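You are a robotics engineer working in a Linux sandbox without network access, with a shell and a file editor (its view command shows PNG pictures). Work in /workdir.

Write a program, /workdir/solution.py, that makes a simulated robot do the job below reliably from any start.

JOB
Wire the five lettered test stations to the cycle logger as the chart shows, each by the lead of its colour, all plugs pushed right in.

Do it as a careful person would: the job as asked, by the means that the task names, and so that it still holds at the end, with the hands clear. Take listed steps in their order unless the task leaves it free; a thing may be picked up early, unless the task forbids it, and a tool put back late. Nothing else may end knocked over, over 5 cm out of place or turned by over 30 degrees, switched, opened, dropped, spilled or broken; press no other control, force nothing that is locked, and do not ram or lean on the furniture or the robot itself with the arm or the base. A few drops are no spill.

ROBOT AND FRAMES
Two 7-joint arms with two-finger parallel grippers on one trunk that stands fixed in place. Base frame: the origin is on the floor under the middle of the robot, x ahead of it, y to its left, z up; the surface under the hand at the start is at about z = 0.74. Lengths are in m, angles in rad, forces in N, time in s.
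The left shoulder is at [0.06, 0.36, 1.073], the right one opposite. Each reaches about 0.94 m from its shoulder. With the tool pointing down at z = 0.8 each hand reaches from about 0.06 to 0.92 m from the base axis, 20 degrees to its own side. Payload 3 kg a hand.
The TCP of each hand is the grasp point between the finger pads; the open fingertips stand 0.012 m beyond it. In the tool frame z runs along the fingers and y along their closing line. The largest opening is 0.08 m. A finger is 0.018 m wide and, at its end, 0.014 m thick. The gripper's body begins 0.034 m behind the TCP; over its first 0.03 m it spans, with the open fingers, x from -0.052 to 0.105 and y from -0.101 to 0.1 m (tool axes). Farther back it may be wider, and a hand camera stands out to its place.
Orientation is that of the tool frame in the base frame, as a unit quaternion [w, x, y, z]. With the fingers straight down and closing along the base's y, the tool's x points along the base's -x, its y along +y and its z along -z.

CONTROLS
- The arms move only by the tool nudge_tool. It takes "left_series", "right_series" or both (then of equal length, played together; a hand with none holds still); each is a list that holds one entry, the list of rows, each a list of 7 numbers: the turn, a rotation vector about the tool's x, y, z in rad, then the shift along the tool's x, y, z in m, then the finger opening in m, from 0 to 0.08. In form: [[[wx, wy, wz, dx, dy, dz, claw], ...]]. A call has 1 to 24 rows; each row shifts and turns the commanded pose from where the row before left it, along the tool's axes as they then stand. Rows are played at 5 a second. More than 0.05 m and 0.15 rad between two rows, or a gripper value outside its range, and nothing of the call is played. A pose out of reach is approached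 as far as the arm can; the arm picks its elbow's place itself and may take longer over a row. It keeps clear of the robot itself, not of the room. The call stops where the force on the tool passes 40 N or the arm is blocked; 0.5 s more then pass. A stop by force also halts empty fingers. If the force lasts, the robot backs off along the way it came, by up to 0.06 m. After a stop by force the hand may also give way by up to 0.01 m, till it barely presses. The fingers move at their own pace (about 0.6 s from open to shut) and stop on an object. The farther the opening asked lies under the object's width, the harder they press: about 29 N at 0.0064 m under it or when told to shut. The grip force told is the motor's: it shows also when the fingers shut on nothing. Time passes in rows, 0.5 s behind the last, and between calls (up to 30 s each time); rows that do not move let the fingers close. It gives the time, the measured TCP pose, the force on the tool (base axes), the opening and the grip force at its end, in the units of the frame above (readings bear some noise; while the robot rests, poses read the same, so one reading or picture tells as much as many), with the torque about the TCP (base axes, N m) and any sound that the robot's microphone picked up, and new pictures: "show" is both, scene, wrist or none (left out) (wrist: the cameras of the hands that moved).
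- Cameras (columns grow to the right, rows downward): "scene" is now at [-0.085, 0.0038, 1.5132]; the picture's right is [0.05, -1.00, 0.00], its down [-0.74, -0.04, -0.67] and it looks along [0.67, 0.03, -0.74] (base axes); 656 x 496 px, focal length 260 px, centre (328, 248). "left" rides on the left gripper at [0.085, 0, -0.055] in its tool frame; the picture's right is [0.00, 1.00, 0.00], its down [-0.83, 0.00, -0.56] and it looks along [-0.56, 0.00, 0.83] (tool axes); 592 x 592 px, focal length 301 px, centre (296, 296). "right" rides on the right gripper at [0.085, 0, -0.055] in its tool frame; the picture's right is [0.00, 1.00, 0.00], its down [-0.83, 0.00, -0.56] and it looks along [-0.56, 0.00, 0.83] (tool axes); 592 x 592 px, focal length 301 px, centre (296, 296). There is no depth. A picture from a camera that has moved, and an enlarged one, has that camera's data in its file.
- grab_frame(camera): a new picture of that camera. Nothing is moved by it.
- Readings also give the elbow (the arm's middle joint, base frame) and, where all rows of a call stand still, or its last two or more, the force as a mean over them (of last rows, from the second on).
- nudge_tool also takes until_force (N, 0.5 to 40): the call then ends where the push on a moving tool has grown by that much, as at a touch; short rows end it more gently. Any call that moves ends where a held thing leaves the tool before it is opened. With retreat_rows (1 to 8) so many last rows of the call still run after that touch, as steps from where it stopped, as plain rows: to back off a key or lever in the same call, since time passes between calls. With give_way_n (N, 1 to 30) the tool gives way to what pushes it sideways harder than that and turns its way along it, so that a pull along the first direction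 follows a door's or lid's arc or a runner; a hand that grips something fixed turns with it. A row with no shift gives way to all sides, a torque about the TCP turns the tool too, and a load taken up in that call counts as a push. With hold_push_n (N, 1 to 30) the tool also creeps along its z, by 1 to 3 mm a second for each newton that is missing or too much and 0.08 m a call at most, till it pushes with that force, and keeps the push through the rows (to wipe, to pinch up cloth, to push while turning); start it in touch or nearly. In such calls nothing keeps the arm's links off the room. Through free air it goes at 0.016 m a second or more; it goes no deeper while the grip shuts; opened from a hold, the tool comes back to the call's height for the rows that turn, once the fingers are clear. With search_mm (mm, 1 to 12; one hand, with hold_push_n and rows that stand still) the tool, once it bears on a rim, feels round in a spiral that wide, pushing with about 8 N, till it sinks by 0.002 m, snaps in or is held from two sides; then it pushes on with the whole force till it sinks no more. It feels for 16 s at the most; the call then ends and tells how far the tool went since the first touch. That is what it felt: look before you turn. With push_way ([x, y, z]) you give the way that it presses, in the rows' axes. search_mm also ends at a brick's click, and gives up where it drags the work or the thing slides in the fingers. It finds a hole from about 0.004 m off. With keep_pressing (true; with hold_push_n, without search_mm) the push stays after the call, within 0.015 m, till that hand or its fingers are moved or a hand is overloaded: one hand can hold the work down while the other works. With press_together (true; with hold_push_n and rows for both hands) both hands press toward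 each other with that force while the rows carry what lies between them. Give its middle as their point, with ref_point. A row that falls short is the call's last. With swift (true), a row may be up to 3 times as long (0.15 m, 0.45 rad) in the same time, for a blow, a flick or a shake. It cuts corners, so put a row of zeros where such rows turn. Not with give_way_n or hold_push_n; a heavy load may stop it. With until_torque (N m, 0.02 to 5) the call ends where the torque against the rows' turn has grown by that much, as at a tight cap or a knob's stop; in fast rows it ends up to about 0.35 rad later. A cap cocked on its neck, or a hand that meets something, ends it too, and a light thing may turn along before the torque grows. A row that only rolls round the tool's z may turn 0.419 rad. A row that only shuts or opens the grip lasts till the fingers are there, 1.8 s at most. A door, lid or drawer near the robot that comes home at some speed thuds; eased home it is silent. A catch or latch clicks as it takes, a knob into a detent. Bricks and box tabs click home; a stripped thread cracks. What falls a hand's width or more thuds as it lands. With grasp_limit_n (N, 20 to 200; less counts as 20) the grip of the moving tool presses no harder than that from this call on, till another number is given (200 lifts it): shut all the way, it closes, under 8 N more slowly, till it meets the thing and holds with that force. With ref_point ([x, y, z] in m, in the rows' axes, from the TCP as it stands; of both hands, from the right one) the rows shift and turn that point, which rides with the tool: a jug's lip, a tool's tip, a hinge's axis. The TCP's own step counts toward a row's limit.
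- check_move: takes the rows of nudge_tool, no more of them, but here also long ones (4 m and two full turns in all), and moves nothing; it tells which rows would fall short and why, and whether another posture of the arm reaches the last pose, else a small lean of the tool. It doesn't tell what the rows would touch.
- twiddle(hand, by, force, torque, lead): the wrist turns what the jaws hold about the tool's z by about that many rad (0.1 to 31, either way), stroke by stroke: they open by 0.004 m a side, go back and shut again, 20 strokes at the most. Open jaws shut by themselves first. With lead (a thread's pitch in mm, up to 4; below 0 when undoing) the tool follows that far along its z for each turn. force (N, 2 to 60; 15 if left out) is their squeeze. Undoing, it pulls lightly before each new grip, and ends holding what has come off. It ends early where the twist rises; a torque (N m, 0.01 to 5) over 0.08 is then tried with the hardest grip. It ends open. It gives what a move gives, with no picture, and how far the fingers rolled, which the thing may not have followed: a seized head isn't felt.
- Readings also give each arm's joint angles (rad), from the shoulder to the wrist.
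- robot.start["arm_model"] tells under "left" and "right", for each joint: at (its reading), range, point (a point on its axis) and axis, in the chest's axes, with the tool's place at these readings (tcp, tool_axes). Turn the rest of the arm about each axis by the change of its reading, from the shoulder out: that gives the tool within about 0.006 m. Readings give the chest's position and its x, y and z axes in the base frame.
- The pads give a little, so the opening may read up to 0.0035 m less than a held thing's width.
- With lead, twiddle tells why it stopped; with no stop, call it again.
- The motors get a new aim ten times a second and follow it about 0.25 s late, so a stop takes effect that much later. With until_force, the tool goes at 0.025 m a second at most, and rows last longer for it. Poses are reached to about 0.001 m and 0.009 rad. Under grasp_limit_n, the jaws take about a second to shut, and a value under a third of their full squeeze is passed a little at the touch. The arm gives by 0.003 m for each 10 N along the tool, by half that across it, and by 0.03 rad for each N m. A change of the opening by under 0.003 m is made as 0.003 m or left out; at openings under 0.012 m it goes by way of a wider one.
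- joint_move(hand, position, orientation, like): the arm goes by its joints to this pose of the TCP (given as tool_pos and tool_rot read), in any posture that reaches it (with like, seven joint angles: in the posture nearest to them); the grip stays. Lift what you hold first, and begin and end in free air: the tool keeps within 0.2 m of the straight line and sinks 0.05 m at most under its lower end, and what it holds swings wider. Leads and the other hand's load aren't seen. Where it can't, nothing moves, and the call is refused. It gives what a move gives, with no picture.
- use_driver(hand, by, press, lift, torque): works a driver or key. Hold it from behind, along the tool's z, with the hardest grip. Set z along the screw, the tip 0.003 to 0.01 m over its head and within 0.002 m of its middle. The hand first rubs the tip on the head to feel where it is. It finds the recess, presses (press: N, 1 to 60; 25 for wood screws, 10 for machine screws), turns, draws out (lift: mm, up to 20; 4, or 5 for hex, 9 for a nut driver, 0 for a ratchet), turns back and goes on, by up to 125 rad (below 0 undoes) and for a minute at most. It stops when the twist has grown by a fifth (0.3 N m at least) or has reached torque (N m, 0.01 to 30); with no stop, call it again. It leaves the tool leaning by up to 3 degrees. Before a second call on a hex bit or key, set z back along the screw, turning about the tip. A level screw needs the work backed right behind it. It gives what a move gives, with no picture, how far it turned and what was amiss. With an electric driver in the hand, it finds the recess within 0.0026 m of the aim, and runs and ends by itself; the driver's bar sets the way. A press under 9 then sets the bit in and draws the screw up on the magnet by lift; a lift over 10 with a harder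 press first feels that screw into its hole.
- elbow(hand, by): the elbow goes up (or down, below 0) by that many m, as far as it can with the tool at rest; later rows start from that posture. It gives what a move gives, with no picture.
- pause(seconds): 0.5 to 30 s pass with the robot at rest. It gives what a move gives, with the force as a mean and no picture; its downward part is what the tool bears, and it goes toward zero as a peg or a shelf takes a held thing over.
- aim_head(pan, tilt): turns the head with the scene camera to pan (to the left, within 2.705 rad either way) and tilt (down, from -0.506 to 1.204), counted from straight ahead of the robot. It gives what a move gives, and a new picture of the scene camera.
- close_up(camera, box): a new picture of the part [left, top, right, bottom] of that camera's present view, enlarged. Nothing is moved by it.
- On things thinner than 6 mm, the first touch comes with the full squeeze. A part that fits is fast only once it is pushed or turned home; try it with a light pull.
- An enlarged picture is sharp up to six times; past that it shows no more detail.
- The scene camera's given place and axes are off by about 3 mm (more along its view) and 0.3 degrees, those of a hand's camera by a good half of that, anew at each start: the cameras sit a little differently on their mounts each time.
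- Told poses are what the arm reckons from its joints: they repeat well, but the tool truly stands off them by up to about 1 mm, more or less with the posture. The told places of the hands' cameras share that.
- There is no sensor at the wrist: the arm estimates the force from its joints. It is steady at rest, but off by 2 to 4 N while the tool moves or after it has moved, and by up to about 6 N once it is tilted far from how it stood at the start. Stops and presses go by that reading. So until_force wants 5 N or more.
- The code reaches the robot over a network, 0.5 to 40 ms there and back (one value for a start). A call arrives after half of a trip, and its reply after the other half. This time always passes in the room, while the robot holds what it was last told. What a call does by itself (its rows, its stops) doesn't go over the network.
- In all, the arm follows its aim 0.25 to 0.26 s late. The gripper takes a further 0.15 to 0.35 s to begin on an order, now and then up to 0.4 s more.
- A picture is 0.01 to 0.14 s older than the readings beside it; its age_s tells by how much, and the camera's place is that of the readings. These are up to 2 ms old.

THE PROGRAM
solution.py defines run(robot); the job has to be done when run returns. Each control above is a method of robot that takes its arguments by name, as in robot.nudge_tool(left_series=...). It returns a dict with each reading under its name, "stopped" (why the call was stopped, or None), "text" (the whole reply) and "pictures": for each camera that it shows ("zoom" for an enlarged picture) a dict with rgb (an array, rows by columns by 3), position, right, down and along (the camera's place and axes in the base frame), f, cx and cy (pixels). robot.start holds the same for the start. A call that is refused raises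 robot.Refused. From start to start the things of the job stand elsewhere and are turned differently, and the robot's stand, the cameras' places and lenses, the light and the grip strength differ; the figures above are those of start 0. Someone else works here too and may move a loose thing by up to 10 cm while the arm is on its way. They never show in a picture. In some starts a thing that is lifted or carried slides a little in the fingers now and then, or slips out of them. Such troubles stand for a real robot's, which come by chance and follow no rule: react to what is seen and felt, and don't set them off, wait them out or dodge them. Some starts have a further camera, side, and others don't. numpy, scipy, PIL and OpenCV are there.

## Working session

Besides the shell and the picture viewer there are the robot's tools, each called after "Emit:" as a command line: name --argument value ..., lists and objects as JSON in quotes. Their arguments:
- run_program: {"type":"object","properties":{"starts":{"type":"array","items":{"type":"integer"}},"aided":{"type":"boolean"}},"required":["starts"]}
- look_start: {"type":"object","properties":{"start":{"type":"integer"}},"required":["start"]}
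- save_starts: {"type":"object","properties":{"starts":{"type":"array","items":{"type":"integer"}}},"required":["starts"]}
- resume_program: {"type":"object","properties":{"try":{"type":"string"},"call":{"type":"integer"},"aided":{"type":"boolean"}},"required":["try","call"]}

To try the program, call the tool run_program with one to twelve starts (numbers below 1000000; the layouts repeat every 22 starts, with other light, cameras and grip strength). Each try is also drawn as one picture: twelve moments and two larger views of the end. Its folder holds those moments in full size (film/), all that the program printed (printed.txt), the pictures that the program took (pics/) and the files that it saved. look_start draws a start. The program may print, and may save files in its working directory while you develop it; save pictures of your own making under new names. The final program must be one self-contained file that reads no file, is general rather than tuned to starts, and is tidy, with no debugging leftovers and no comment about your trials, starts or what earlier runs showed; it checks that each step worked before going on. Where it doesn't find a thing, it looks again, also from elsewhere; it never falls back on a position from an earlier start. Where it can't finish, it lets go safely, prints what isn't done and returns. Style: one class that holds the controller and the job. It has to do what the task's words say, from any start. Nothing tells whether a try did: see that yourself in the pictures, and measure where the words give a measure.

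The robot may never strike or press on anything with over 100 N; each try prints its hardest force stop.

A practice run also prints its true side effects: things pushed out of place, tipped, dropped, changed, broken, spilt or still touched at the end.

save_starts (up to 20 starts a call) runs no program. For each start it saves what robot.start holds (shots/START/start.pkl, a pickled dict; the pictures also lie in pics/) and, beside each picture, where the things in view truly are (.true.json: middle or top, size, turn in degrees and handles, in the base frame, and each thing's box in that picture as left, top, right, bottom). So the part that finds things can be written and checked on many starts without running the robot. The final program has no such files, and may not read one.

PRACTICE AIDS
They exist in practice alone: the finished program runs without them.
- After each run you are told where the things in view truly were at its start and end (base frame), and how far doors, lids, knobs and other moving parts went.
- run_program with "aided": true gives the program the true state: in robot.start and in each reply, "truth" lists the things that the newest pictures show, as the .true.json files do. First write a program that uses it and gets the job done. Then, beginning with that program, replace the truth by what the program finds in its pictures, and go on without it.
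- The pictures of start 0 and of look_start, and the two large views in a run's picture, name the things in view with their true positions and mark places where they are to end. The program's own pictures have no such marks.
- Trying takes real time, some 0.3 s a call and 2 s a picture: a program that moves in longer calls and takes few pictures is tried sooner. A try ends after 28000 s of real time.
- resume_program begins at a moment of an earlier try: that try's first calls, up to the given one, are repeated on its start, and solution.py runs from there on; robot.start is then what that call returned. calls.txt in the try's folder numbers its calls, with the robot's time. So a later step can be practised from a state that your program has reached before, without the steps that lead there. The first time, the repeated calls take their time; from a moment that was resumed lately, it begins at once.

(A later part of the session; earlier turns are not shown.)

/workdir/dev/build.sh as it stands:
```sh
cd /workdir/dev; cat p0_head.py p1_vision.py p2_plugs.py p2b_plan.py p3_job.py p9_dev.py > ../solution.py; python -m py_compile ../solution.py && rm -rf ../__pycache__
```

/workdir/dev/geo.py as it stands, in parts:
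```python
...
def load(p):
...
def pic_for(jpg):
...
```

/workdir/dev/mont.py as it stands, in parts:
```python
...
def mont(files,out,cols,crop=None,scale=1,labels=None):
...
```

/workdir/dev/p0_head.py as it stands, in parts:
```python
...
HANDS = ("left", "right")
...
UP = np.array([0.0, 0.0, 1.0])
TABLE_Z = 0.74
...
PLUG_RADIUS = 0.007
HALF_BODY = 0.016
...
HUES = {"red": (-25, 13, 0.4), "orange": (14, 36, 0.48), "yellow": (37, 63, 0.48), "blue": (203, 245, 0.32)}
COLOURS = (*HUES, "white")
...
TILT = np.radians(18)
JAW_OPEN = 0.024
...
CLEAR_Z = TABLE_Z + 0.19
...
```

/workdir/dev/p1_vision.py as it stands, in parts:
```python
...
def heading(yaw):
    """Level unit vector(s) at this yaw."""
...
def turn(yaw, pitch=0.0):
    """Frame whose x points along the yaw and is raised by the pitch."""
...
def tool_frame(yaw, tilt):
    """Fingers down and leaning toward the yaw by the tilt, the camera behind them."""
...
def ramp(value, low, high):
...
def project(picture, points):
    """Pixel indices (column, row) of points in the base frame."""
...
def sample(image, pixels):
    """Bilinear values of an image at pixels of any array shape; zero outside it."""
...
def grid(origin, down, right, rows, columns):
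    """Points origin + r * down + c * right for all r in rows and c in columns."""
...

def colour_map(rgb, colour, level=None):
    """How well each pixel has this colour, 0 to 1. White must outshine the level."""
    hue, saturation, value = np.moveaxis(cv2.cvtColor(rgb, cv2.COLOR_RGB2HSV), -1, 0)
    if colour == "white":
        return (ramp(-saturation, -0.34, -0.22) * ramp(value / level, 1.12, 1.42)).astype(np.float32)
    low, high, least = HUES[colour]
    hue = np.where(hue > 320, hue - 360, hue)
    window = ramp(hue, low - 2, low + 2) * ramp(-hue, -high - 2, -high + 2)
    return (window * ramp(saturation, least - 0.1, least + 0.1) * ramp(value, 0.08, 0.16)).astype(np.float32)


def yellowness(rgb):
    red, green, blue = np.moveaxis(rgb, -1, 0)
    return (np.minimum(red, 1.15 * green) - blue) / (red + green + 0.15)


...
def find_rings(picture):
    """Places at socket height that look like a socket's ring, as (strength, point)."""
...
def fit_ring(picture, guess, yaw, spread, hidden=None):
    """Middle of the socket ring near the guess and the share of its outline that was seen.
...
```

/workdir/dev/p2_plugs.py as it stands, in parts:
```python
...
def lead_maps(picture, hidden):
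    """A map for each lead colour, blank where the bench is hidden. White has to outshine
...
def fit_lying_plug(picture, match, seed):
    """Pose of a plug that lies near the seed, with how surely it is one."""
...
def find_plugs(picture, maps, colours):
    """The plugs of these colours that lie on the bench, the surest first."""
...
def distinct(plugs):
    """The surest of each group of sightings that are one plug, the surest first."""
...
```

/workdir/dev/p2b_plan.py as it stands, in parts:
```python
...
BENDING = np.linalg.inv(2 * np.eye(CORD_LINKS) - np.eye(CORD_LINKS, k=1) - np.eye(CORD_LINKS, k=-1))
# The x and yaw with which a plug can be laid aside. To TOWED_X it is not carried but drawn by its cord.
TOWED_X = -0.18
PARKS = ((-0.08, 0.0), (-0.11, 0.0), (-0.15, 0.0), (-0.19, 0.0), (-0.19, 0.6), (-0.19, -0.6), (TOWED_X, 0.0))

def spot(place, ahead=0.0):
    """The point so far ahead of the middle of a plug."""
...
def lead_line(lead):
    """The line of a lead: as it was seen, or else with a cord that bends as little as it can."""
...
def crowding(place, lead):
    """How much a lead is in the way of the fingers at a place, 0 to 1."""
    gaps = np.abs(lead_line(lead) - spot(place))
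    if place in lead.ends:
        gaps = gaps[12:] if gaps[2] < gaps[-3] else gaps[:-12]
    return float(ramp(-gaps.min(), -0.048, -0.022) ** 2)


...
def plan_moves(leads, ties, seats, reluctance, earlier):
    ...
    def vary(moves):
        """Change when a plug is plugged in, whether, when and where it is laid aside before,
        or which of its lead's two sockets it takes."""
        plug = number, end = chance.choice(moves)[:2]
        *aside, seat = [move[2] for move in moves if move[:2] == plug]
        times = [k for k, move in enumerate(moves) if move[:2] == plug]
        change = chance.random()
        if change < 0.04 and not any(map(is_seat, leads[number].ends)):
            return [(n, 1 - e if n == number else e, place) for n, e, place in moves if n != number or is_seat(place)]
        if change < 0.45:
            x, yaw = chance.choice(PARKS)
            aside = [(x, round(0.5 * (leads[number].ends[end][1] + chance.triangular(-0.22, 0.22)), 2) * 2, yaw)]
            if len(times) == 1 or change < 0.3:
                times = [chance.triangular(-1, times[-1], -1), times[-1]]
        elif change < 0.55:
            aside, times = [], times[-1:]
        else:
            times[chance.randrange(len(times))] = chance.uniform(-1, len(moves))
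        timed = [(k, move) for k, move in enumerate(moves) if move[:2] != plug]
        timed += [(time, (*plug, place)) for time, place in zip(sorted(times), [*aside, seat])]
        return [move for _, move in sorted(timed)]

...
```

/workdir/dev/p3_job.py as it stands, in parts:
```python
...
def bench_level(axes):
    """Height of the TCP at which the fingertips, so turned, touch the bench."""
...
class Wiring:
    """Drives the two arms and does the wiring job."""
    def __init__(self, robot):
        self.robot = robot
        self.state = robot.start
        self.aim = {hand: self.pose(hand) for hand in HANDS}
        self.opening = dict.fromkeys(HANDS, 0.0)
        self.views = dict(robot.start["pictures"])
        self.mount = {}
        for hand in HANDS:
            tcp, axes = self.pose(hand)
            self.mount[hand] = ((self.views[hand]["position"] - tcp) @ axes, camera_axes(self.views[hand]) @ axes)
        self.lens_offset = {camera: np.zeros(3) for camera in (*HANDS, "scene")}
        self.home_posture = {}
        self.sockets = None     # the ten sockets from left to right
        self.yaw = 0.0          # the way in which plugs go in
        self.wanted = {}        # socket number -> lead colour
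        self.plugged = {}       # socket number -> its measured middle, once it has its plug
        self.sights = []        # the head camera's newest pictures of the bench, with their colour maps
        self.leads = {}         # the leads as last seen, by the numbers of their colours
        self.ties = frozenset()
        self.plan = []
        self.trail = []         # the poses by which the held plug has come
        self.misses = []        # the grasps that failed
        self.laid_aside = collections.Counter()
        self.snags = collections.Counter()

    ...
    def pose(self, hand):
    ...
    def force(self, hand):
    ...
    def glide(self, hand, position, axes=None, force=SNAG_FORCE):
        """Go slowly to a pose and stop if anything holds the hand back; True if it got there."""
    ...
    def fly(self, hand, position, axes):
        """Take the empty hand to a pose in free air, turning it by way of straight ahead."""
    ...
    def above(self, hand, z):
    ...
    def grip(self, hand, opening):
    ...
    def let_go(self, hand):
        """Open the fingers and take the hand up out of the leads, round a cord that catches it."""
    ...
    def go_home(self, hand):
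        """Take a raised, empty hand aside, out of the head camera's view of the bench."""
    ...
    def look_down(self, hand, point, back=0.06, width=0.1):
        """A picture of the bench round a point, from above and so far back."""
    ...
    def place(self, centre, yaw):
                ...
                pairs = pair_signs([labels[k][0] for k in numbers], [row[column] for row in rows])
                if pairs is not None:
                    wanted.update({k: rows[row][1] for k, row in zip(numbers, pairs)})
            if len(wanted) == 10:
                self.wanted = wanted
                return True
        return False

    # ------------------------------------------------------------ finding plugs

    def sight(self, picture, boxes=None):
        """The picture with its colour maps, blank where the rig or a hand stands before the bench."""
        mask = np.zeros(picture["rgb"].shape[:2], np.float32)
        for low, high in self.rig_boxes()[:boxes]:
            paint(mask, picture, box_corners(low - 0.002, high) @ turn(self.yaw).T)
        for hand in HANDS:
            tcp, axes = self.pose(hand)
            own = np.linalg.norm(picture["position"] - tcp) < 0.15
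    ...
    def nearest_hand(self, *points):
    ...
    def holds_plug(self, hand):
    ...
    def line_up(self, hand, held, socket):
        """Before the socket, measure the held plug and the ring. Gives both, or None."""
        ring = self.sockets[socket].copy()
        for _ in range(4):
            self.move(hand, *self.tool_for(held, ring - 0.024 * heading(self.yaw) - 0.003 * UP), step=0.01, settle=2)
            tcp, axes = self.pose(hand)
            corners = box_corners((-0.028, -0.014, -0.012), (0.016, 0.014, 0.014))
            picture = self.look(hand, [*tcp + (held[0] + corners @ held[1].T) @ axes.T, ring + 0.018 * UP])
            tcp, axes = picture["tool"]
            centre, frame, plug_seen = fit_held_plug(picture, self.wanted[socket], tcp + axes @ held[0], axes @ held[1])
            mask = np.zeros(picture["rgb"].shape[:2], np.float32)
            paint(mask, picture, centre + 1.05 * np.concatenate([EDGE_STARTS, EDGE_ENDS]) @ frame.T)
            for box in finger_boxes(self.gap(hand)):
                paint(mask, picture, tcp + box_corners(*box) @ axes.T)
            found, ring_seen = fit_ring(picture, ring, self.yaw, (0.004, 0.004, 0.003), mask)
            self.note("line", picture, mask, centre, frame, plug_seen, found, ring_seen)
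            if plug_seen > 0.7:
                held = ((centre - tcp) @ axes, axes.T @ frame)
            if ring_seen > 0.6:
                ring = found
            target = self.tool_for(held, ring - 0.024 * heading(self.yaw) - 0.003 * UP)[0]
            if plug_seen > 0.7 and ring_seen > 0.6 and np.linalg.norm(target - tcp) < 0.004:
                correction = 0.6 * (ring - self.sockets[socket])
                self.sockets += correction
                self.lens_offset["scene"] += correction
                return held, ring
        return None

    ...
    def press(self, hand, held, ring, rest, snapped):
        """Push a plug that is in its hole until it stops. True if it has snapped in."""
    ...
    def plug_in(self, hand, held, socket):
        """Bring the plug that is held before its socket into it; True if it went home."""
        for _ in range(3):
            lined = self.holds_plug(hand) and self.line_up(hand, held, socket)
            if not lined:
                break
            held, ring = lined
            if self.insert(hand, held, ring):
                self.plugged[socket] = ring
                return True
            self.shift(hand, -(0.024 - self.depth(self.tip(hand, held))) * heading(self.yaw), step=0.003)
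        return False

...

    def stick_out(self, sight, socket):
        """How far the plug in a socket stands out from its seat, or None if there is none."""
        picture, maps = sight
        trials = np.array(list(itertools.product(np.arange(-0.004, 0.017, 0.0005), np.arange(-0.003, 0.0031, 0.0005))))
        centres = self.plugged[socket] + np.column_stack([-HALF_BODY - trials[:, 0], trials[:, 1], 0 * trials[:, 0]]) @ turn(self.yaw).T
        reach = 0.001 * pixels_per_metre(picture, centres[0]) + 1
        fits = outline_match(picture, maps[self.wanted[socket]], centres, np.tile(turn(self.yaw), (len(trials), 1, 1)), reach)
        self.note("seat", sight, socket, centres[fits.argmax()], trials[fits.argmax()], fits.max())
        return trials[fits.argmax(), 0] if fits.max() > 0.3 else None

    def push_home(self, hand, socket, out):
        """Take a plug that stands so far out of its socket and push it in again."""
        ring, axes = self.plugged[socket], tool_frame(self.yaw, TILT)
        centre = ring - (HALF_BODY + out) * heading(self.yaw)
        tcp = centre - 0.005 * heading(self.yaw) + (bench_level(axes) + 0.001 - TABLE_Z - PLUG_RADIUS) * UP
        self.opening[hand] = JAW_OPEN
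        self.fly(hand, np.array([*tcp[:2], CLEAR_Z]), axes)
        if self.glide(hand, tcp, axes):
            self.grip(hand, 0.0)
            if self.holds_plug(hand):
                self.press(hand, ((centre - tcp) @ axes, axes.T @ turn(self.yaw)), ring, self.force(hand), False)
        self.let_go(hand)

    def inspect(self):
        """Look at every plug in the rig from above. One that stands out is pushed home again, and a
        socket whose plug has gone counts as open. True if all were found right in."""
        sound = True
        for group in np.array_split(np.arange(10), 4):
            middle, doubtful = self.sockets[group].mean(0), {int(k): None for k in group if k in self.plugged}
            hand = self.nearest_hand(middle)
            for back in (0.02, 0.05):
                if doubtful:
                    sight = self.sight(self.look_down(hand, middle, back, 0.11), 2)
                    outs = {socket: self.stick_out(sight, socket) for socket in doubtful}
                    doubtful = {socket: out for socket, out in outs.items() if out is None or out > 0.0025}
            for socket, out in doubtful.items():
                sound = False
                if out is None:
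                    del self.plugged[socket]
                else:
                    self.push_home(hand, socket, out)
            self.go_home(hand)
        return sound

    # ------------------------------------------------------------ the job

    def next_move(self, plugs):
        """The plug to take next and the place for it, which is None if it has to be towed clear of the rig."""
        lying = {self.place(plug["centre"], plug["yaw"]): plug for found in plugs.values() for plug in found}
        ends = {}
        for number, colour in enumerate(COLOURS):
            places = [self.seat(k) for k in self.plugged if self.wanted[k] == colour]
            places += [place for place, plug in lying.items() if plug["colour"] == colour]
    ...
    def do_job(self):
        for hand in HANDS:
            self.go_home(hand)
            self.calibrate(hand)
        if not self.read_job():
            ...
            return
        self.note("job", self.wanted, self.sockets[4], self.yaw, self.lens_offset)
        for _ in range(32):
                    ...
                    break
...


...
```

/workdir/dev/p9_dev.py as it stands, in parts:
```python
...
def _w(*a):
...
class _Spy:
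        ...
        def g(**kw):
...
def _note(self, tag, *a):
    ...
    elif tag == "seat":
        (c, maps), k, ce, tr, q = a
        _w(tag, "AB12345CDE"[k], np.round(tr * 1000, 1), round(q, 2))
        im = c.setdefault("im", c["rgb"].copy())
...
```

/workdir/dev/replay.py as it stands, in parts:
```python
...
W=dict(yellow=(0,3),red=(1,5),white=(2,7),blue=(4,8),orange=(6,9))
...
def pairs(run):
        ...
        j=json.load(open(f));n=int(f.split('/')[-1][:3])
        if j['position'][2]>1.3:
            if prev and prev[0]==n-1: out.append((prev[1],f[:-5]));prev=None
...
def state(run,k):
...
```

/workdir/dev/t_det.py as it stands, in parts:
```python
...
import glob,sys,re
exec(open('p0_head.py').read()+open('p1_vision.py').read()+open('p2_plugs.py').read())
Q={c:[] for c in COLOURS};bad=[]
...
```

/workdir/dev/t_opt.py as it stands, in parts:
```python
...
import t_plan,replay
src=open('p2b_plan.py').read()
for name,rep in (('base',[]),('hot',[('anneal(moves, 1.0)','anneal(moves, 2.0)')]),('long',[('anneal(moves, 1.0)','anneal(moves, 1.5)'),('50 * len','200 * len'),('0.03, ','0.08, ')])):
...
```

View /workdir/dev/m1.png

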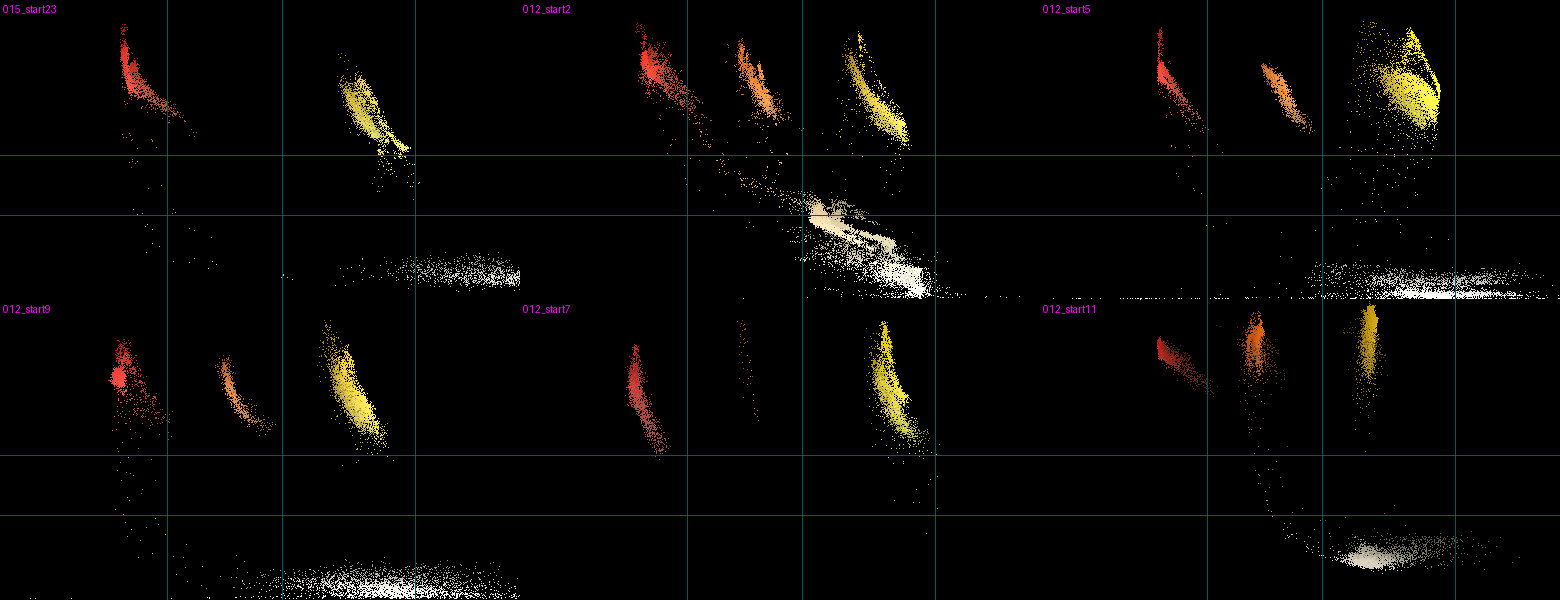

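```bash
cd /workdir/dev; cat > t_head.py <<'EOF'
# number of plugs that the head finds in each survey against the number that the log listed
from replay import *
import os
tot=miss=0;Q={c:[] for c in COLOURS}
for run in sys.argv[2:]:
    L=open(f'../runs/{run}/log.txt').read();S=re.findall(r'\] survey (.*)',L);P=pairs(run)
    for k,s in list(enumerate(S))[:int(sys.argv[1])]:
        if 3+k>=len(P): break
        w=state(run,k);w.plugged={}
        sights=[w.sight(load(f)) for f in P[3+k]]
        seen=distinct([p for s_ in sights for p in find_plugs(*s_,COLOURS)])
        for col,x,y in re.findall(r'(\w+)\(([-\d.]+),([-\d.]+)',s):
            m=[p for p in seen if p['colour']==col and np.hypot(p['centre'][0]-float(x),p['centre'][1]-float(y))<.02];tot+=1
            if m: Q[col].append(m[0]['quality'])
            else: miss+=1;print('miss',run,k,col,x,y)
print(tot,miss)
for c in Q: print(c,len(Q[c]),np.percentile(Q[c],[0,10,50]).round(2))
EOF
python t_head.py 4 015_start23 012_start2 012_start5 012_start9 015_start22
python - <<'EOF'
import re
s=open('p1_vision.py').read()
old=s[s.index('def colour_map'):s.index('def yellowness')]
new='''def colour_map(rgb, colour, level=None):
    """How well each pixel has this colour, 0 to 1. White must outshine the level.
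    Glare pales the colours and gives white the tint of the light."""
    hue, saturation, value = np.moveaxis(cv2.cvtColor(rgb, cv2.COLOR_RGB2HSV), -1, 0)
    glare = ramp(value, 0.75, 0.9)
    if colour == "white":
        return (ramp(0.08 * glare - saturation, -0.34, -0.22) * ramp(value / level, 1.12, 1.42)).astype(np.float32)
    low, high, least = HUES[colour]
    hue = np.where(hue > 320, hue - 360, hue)
    window = ramp(hue, low - 2, low + 2) * ramp(6 * glare * (colour == "yellow") - hue, -high - 2, -high + 2)
    vivid = ramp(saturation, least - 0.1, least + 0.1 - 0.1 * glare)
    return (window * vivid * ramp(value, 0.08, 0.16)).astype(np.float32)


'''
open('p1_vision.py','w').write(s.replace(old,new))
EOF
python t_head.py 4 015_start23 012_start2 012_start5 012_start9 015_start22
```

```text
miss 015_start23 0 yellow 0.656 0.100
miss 015_start23 1 yellow 0.655 0.100
miss 015_start23 2 yellow 0.656 0.100
miss 015_start23 3 blue 0.652 -0.027
miss 012_start2 0 yellow 0.670 0.099
193 5
red 40 [0.77 0.8  0.85]
orange 40 [0.52 0.66 0.76]
yellow 32 [0.6  0.62 0.76]
blue 36 [0.73 0.74 0.79]
white 40 [0.67 0.71 0.77]
miss 015_start23 3 blue 0.652 -0.027
miss 012_start2 0 yellow 0.670 0.099
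193 2
red 40 [0.77 0.8  0.85]
orange 40 [0.52 0.67 0.76]
yellow 35 [0.66 0.68 0.76]
blue 36 [0.73 0.74 0.79]
white 40 [0.67 0.71 0.77]
```

```bash
cd /workdir/dev; cat > t_one.py <<'EOF'
from replay import *
ims=[];lab=[]
for a in sys.argv[1:]:
    run,k,col,x,y=a.split(':');w=state(run,int(k));w.plugged={};p=np.array([float(x),float(y),.747])
    for f in pairs(run)[3+int(k)]:
        c,maps=w.sight(load(f));q=project(c,p).astype(int)
        if (q>30).all() and q[0]<c['rgb'].shape[1]-30:
            sl=np.s_[max(q[1]-60,0):q[1]+60,max(q[0]-70,0):q[0]+70]
            for im in (c['rgb'][sl],(maps[col][sl][...,None]*np.ones(3)*255).astype(np.uint8)):
                ims.append(cv2.resize(im,(350,300),interpolation=cv2.INTER_NEAREST));lab.append(a)
            r=fit_lying_plug(c,maps[col],p);print(a,{k:np.round(v,3) for k,v in r.items()})
mont(ims,'m1.png',4,labels=lab)
EOF
python t_one.py 015_start23:3:blue:0.652:-0.027 012_start2:0:yellow:0.670:0.099
```

```text
015_start23:3:blue:0.652:-0.027 {'centre': array([ 0.647, -0.023,  0.747]), 'yaw': np.float64(1.298), 'quality': np.float64(0.196), 'boot': np.float32(0.0), 'cord': np.float32(0.0)}
012_start2:0:yellow:0.670:0.099 {'centre': array([0.671, 0.097, 0.747]), 'yaw': np.float64(-2.324), 'quality': np.float64(0.424), 'boot': np.float32(0.398), 'cord': np.float32(0.943)}
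```

View /workdir/dev/m1.png

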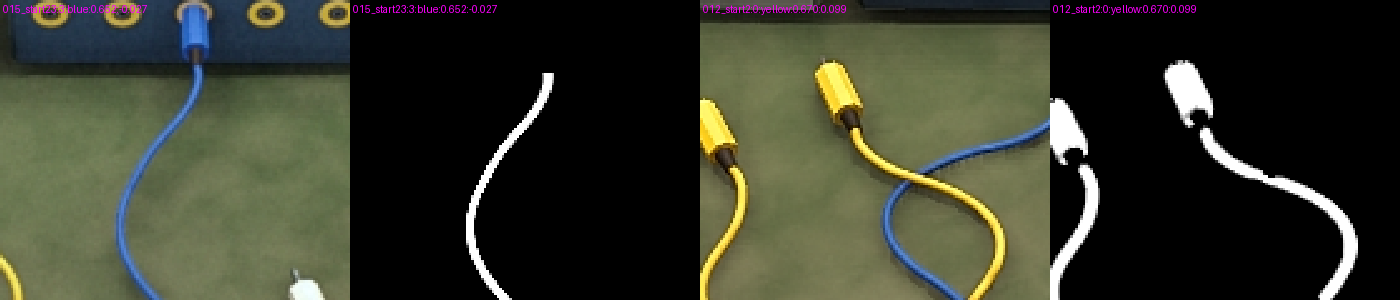

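```bash
cd /workdir/dev; python - <<'EOF'
s=open('p2b_plan.py').read()
s=s.replace('''# The x and yaw with which a plug can be laid aside. To TOWED_X it is not carried but drawn by its cord.
TOWED_X = -0.18
PARKS = ((-0.08, 0.0), (-0.11, 0.0), (-0.15, 0.0), (-0.19, 0.0), (-0.19, 0.6), (-0.19, -0.6), (TOWED_X, 0.0))''',
'''# The x at which a plug can be laid aside, and the yaw away from its mate that its cord then gives it.
# To TOWED_X it is not carried but drawn by its cord.
TOWED_X = -0.18
PARKS = ((-0.08, 0.0), (-0.11, 0.2), (-0.15, 0.5), (-0.19, 0.8), (TOWED_X, 0.0))''')
s=s.replace('''    gaps = np.abs(lead_line(lead) - spot(place))
    if place in lead.ends:''','''    local = (lead_line(lead) - spot(place, -0.005)) * np.exp(-1j * place[2])
    gaps = np.hypot(1.35 * local.real, local.imag)
    if place in lead.ends:''')
s=s.replace('''            aside = [(x, round(0.5 * (leads[number].ends[end][1] + chance.triangular(-0.22, 0.22)), 2) * 2, yaw)]''',
'''            y = 2 * round((leads[number].ends[end][1] + chance.triangular(-0.22, 0.22)) / 2, 2)
            aside = [(x, y, -yaw if end else yaw)]''')
open('p2b_plan.py','w').write(s)

s=open('p3_job.py').read()
s=s.replace('''        self.plugged = {}       # socket number -> its measured middle, once it has its plug
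''','''        self.rings = {}         # socket number -> its middle as measured when it got its plug
        self.plugged = set()
''')
s=s.replace('''                self.plugged[socket] = ring
''','''                self.rings[socket] = ring
                self.plugged.add(socket)
''')
s=s.replace('''    # ------------------------------------------------------------ finding plugs
''','''    def refine_rig(self):
        """Measure both ends of the row of sockets with the hand cameras and set the row right by them."""
        pairs = []
        for middle in self.sockets[[1, 8]]:
            hand = self.nearest_hand(middle)
            picture = self.look_down(hand, middle, 0.13)
            for _, point in find_rings(picture):
                socket = self.sockets[np.linalg.norm(self.sockets - point, axis=1).argmin()]
                if np.linalg.norm(socket - point) < 0.02:
                    ring, seen = fit_ring(picture, point, self.yaw, (0.002, 0.002, 0.0003))
                    self.note("ring", hand, socket, ring - socket, seen)
                    pairs += [(socket[1], *(ring - socket)[:2])] * (seen > 0.6)
            self.go_home(hand)
        if pairs:
            along, errors = np.array(pairs)[:, 0], np.array(pairs)[:, 1:]
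            trend = np.polyfit(along, errors, int(np.ptp(along) > 0.25))
            self.shift_rig(np.column_stack([np.polyval(trend, self.sockets[:, 1:2]), np.zeros(10)]))

    def shift_rig(self, corrections):
        """Correct the sockets' places, and that of the head camera, from which they came."""
        self.sockets += corrections
        self.lens_offset["scene"] += np.atleast_2d(corrections).mean(0)
        across = self.sockets[0] - self.sockets[-1]
        self.yaw = np.arctan2(-across[0], across[1])

    # ------------------------------------------------------------ finding plugs
''')
s=s.replace('''                correction = 0.6 * (ring - self.sockets[socket])
                self.sockets += correction
                self.lens_offset["scene"] += correction
''','''                self.shift_rig(0.3 * (ring - self.sockets[socket]))
''')
a=s.index('    def stick_out(');b=s.index('    # ------------------------------------------------------------ the job')
s=s[:a]+'''    def stick_out(self, sight, socket):
        """How far the plug in a socket stands out from its seat, or None if there is none.
        It is told by where the coloured top of the body gives way to the boot."""
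        (picture, maps), (ahead, left, _) = sight, turn(self.yaw).T
        outs = np.arange(-0.012, 0.024, 0.0005)
        top = grid(self.rings[socket] - 2 * HALF_BODY * ahead + PLUG_RADIUS * UP, -ahead, left,
                   outs, np.linspace(-0.002, 0.002, 5))
        profile = sample(maps[self.wanted[socket]], project(picture, top)).mean(1)
        fall = np.convolve(profile, np.repeat([-1, 0, 1], [14, 1, 14]) / 14, "valid")
        self.note("seat", sight, socket, outs[14 + fall.argmax()], fall.max())
        return outs[14 + fall.argmax()] if fall.max() > 0.35 else None

    def push_home(self, hand, socket, out):
        """Take a plug that seems to stand so far out of its socket and push it in again.
        Gives how far it went in, or None if the fingers found no plug there."""
        ring, axes, gain = self.rings[socket], tool_frame(self.yaw, TILT), None
        centre = ring - (HALF_BODY + out) * heading(self.yaw)
        tcp = centre - 0.005 * heading(self.yaw) + (bench_level(axes) + 0.001 - TABLE_Z - PLUG_RADIUS) * UP
        self.opening[hand] = JAW_OPEN
        self.fly(hand, np.array([*tcp[:2], CLEAR_Z]), axes)
        if self.glide(hand, tcp, axes):
            self.grip(hand, 0.0)
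            if self.holds_plug(hand):
                self.press(hand, ((centre - tcp) @ axes, axes.T @ turn(self.yaw)), ring, self.force(hand), False)
                gain = (self.pose(hand)[0] - tcp) @ heading(self.yaw)
        self.note("again", socket, gain)
        self.let_go(hand)
        return gain

    def inspect(self):
        """Look at every plug in the rig from above. One that stands out is pushed home again, and a
        socket whose plug has gone counts as open. True if all were as they had been left."""
        before, pushed = set(self.plugged), False
        for group in np.array_split(np.arange(10), 4):
            middle, doubtful = self.sockets[group].mean(0), [int(k) for k in group if k in self.rings]
            hand = self.nearest_hand(middle)
            self.plugged.update(doubtful)
            for back in (0.03, 0.06):
                if doubtful:
                    sight = self.sight(self.look_down(hand, middle, back, 0.11), 0)
                    outs = {socket: self.stick_out(sight, socket) for socket in doubtful}
                    doubtful = [socket for socket, out in outs.items() if out is None or out > 0.0025]
            for socket in doubtful:
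                gain = outs[socket] and self.push_home(hand, socket, outs[socket])
                if gain is None:
                    self.plugged.remove(socket)
                else:
                    pushed |= gain > 0.003
            self.go_home(hand)
        return self.plugged == before and not pushed

'''+s[b:]
s=s.replace('''        self.note("job",''','''        self.refine_rig()
        self.note("job",''')
open('p3_job.py','w').write(s)

s=open('p9_dev.py').read()
s=s.replace('''        (c, maps), k, ce, tr, q = a
        _w(tag, "AB12345CDE"[k], np.round(tr * 1000, 1), round(q, 2))''','''        (c, maps), k, tr, q = a
        ce = self.rings[k] - (HALF_BODY + tr) * heading(self.yaw)
        _w(tag, "AB12345CDE"[k], np.round(tr * 1000, 1), round(q, 2))''')
open('p9_dev.py','w').write(s)
s=open('replay.py').read()
s=s.replace("w.plugged={int(g):0 for g,d in re.findall(r'result \\w+ \\w+ (\\d|None|\\[.*\\]|\\(.*\\)) (\\w+)',L)[:k] if g.isdigit() and d=='True'}",
"w.plugged={'AB12345CDE'.index(g) for g,d in re.findall(r'result \\w+ \\w+ (\\S+) (\\w+)',L)[:k] if len(g)==1 and g in 'AB12345CDE' and d=='True'}")
open('replay.py','w').write(s)
EOF
grep -n "plugged" replay.py p3_job.py; grep -E "job|\] (line|result|seat)" ../runs/015_start26/log.txt | cut -c1-260 | head -60
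```

```text
replay.py:25:    w.plugged={'AB12345CDE'.index(g) for g,d in re.findall(r'result \w+ \w+ (\S+) (\w+)',L)[:k] if len(g)==1 and g in 'AB12345CDE' and d=='True'}
replay.py:33:        pl=[w.seat(k) for k in w.plugged if w.wanted[k]==c]+[w.place(p['centre'],p['yaw']) for p in plugs.get(c,[])]
p3_job.py:71:        self.plugged = set()
p3_job.py:256:        return np.array(boxes + [(row[k] - reach, row[k] + reach * [0, 1, 1]) for k in self.plugged])
p3_job.py:351:        return [k for k in sorted(self.wanted) if self.wanted[k] == colour and k not in self.plugged]
p3_job.py:450:        """The best grasp on a plug's body from which it can be plugged in, or None."""
p3_job.py:665:                self.plugged.add(socket)
p3_job.py:704:        before, pushed = set(self.plugged), False
p3_job.py:708:            self.plugged.update(doubtful)
p3_job.py:717:                    self.plugged.remove(socket)
p3_job.py:721:        return self.plugged == before and not pushed
p3_job.py:730:            places = [self.seat(k) for k in self.plugged if self.wanted[k] == colour]
p3_job.py:802:            if len(self.plugged) == len(self.wanted):
p3_job.py:819:        self.next_move(self.survey()) if len(self.plugged) == 10 else 0
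[17] job {0: 'yellow', 1: 'red', 7: 'white', 8: 'blue', 9: 'orange', 2: 'white', 3: 'yellow', 4: 'blue', 5: 'red', 6: 'orange'} [0.7153 0.1626 0.782 ] -0.006865407532096913 {'left': array([ 0.0018, -0.0009, -0.0011]), 'right': array([0.0004, 0.0027, 0.0025]), 
[31] result right orange t True
[51] result left yellow (0.15,0.02) True
[69] result left red (0.08,0.29) True
[89] line rel [ 5.2 -0.  -7.2] rot [ 0.2  0.1 -0.7] 1.0 ring [ 0.7201 -0.1302  0.7818] 1.0
[91] line rel [ 5.7 -0.  -7.3] rot [ 0.2  0.  -0.7] 1.0 ring [ 0.7207 -0.1302  0.7818] 1.0
[100] result right orange E True
[120] result left blue (0.11,-0.04) True
[140] line rel [ 3.3  0.  -7.2] rot [ 0.2  0.3 -0.5] 0.92 ring [0.7189 0.1637 0.7829] 1.0
[150] result left blue 3 True
[169] result left white (0.19,-0.15) True
[189] line rel [ 4.3 -0.  -7.2] rot [-0.1  0.2 -0.2] 1.0 ring [0.7202 0.0084 0.783 ] 1.0
[198] result left white C True
[218] result left white (0.19,-0.13) True
[237] result left white (0.19,-0.13) True
[257] line rel [ 6.2 -0.1 -7.9] rot [ 0.1  0.3 -0.5] 0.85 ring [ 0.7211 -0.0601  0.7819] 0.97
[267] result right blue D True
[286] line rel [ 3.3 -0.1 -7.1] rot [-0.1 -0.2 -0.8] 1.0 ring [0.719  0.2034 0.783 ] 1.0
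[297] result left yellow 2 True
[316] line rel [ 3.9 -0.  -7.4] rot [-0.2  0.6 -0.6] 1.0 ring [0.7205 0.3887 0.7828] 1.0
[327] result left yellow A True
[347] line rel [ 4.3  0.  -7.3] rot [-0.1  0.3 -0.3] 1.0 ring [0.7207 0.3187 0.7828] 1.0
[349] line rel [ 4.1  0.  -7.2] rot [-0.1  0.3 -0.3] 1.0 ring [0.7205 0.3185 0.7829] 1.0
[359] result left red B True
[378] line rel [ 3.8  0.  -7.2] rot [ 0.2  0.4 -0.2] 1.0 ring [0.7193 0.2433 0.7831] 1.0
[389] result left white 1 True
[408] line rel [ 3.   0.  -7.3] rot [0.3 0.  0.1] 0.92 ring [0.7191 0.1236 0.783 ] 1.0
[415] result left red 4 True
[435] line rel [-2.4  0.  -7.6] rot [-0.   0.3 -0.1] 1.0 ring [0.7214 0.0845 0.7818] 0.99
[437] line rel [-2.3  0.  -7.6] rot [-0.  -0.1 -0.1] 0.92 ring [0.7194 0.0847 0.782 ] 1.0
[448] result right orange 5 True
[455] seat A [1.5 0.5] 0.65
[455] seat B [-1.5  0.5] 0.64
[455] seat 1 [-2.5  1. ] 0.65
[458] seat 2 [-2.5  0.5] 0.63
[458] seat 3 [-2.5  0. ] 0.65
[458] seat 4 [-2.5  0. ] 0.67
[461] seat 5 [ 0.5 -0.5] 0.49
[461] seat C [13.5  0.5] 0.48
[463] seat C [13.5  0.5] 0.49
[480] seat D [-0.5 -0.5] 0.63
[480] seat E [-0.5 -0.5] 0.58
[483] seat A [1.5 0.5] 0.62
[483] seat B [-1.5  0.5] 0.65
[483] seat 1 [-2.5  0.5] 0.64
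[486] seat 2 [-2.5  0.5] 0.63
[486] seat 3 [-2.5  0. ] 0.66
[486] seat 4 [-2.5  0. ] 0.66
[489] seat 5 [ 0.  -0.5] 0.5
[489] seat C [2.  0.5] 0.49
[492] seat D [-0.5 -0.5] 0.64
[492] seat E [-0.5 -0.5] 0.59
```

```bash
cd /workdir/dev; cat > t_seat.py <<'EOF'
from replay import *
from geo import pic_for
N='AB12345CDE'
for run in sys.argv[1:]:
    L=open(f'../runs/{run}/log.txt').read()
    w=Wiring.__new__(Wiring);w.wanted={s:c for c in W for s in W[c]};w.rings={};w.yaw=float(re.search(r'job .*?\] (\S+) \{',L)[1])
    off={h:np.array(eval('['+re.search(h+r"': array\(\[(.*?)\]",L)[1]+']')) for h in HANDS}
    for l in L.split('\n'):
        m=re.search(r'ring \[(.*?)\]',l)
        if m: ring=np.array(m[1].split(),float)
        m=re.search(r'result \w+ \w+ (\S) True',l)
        if m and m[1] in N: w.rings[N.index(m[1])]=ring
    S=collections.defaultdict(list)
    for n,k in re.findall(r'\[(\d+)\] seat (\S)',L): S[int(n)].append(N.index(k))
    for n in list(S)[:9]:
        c=load(pic_for(f'../runs/{run}/seat_{n:03d}.jpg'));ax=tool_frame(w.yaw,-.12)
        hand='left' if abs(c['position'][1]-.36)<abs(c['position'][1]+.36) else 'right'
        c['position']+=ax@off[hand];maps=lead_maps(c,0);out=[]
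        Wiring.note=lambda self,t,s,k,o,q:out.append(f'{N[k]} {o*1000:.1f} q{q:.2f}')
        for k in S[n]: w.stick_out((c,maps),k)
        print(run,n,out)
EOF
python t_seat.py 015_start22 015_start23 015_start26
```

```text
015_start22 665 ['A -2.0 q1.00', 'B -1.5 q1.00', '1 -3.0 q1.00']
015_start22 667 ['A -1.0 q1.00']
015_start22 670 ['2 -2.5 q0.99', '3 -3.0 q0.99', '4 -3.0 q0.99']
015_start22 672 ['2 -2.5 q1.00', '3 -2.5 q0.99']
015_start22 675 ['5 0.0 q0.95', 'C 1.0 q0.99']
015_start22 678 ['D -1.0 q0.99', 'E -1.0 q1.00']
015_start22 680 ['D -0.5 q1.00']
015_start22 696 ['A -1.5 q1.00', 'B -1.5 q1.00', '1 -2.5 q1.00']
015_start22 699 ['2 -3.0 q1.00', '3 -3.0 q1.00', '4 -3.0 q0.99']
015_start23 369 ['A -0.5 q1.00', 'B -1.0 q1.00', '1 -2.5 q1.00']
015_start23 372 ['2 -2.0 q0.99', '3 -2.5 q0.99', '4 -3.0 q0.98']
015_start23 374 ['2 -1.5 q1.00', '3 -2.5 q1.00', '4 -2.5 q0.99']
015_start23 424 ['5 -2.0 q0.98', 'C -1.0 q1.00']
015_start23 427 ['D -1.5 q0.85', 'E -1.0 q0.99']
015_start23 430 ['A -0.5 q0.99', 'B -0.5 q1.00', '1 -2.0 q1.00']
015_start23 432 ['B 0.0 q0.99', '1 -1.5 q1.00']
015_start23 448 ['2 -2.0 q0.97', '3 -2.5 q0.99', '4 -2.5 q0.99']
015_start23 450 ['2 -1.0 q0.99', '3 -2.0 q1.00', '4 -1.5 q0.98']
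015_start26 455 ['A -1.5 q0.99', 'B -1.5 q1.00', '1 -2.5 q1.00']
015_start26 458 ['2 -2.5 q1.00', '3 -2.5 q1.00', '4 -2.5 q1.00']
015_start26 461 ['5 -2.0 q0.99', 'C -1.0 q1.00']
015_start26 463 ['C -1.0 q0.99']
015_start26 480 ['D 0.0 q1.00', 'E 0.0 q0.95']
015_start26 483 ['A -1.5 q1.00', 'B -1.5 q0.99', '1 -2.5 q1.00']
015_start26 486 ['2 -2.5 q0.99', '3 -2.5 q0.99', '4 -2.5 q0.99']
015_start26 489 ['5 -2.0 q1.00', 'C -1.0 q1.00']
015_start26 492 ['D -0.5 q1.00', 'E -0.5 q0.94']
```

```bash
cd /workdir/dev; bash build.sh
```

```text
(no output)
```

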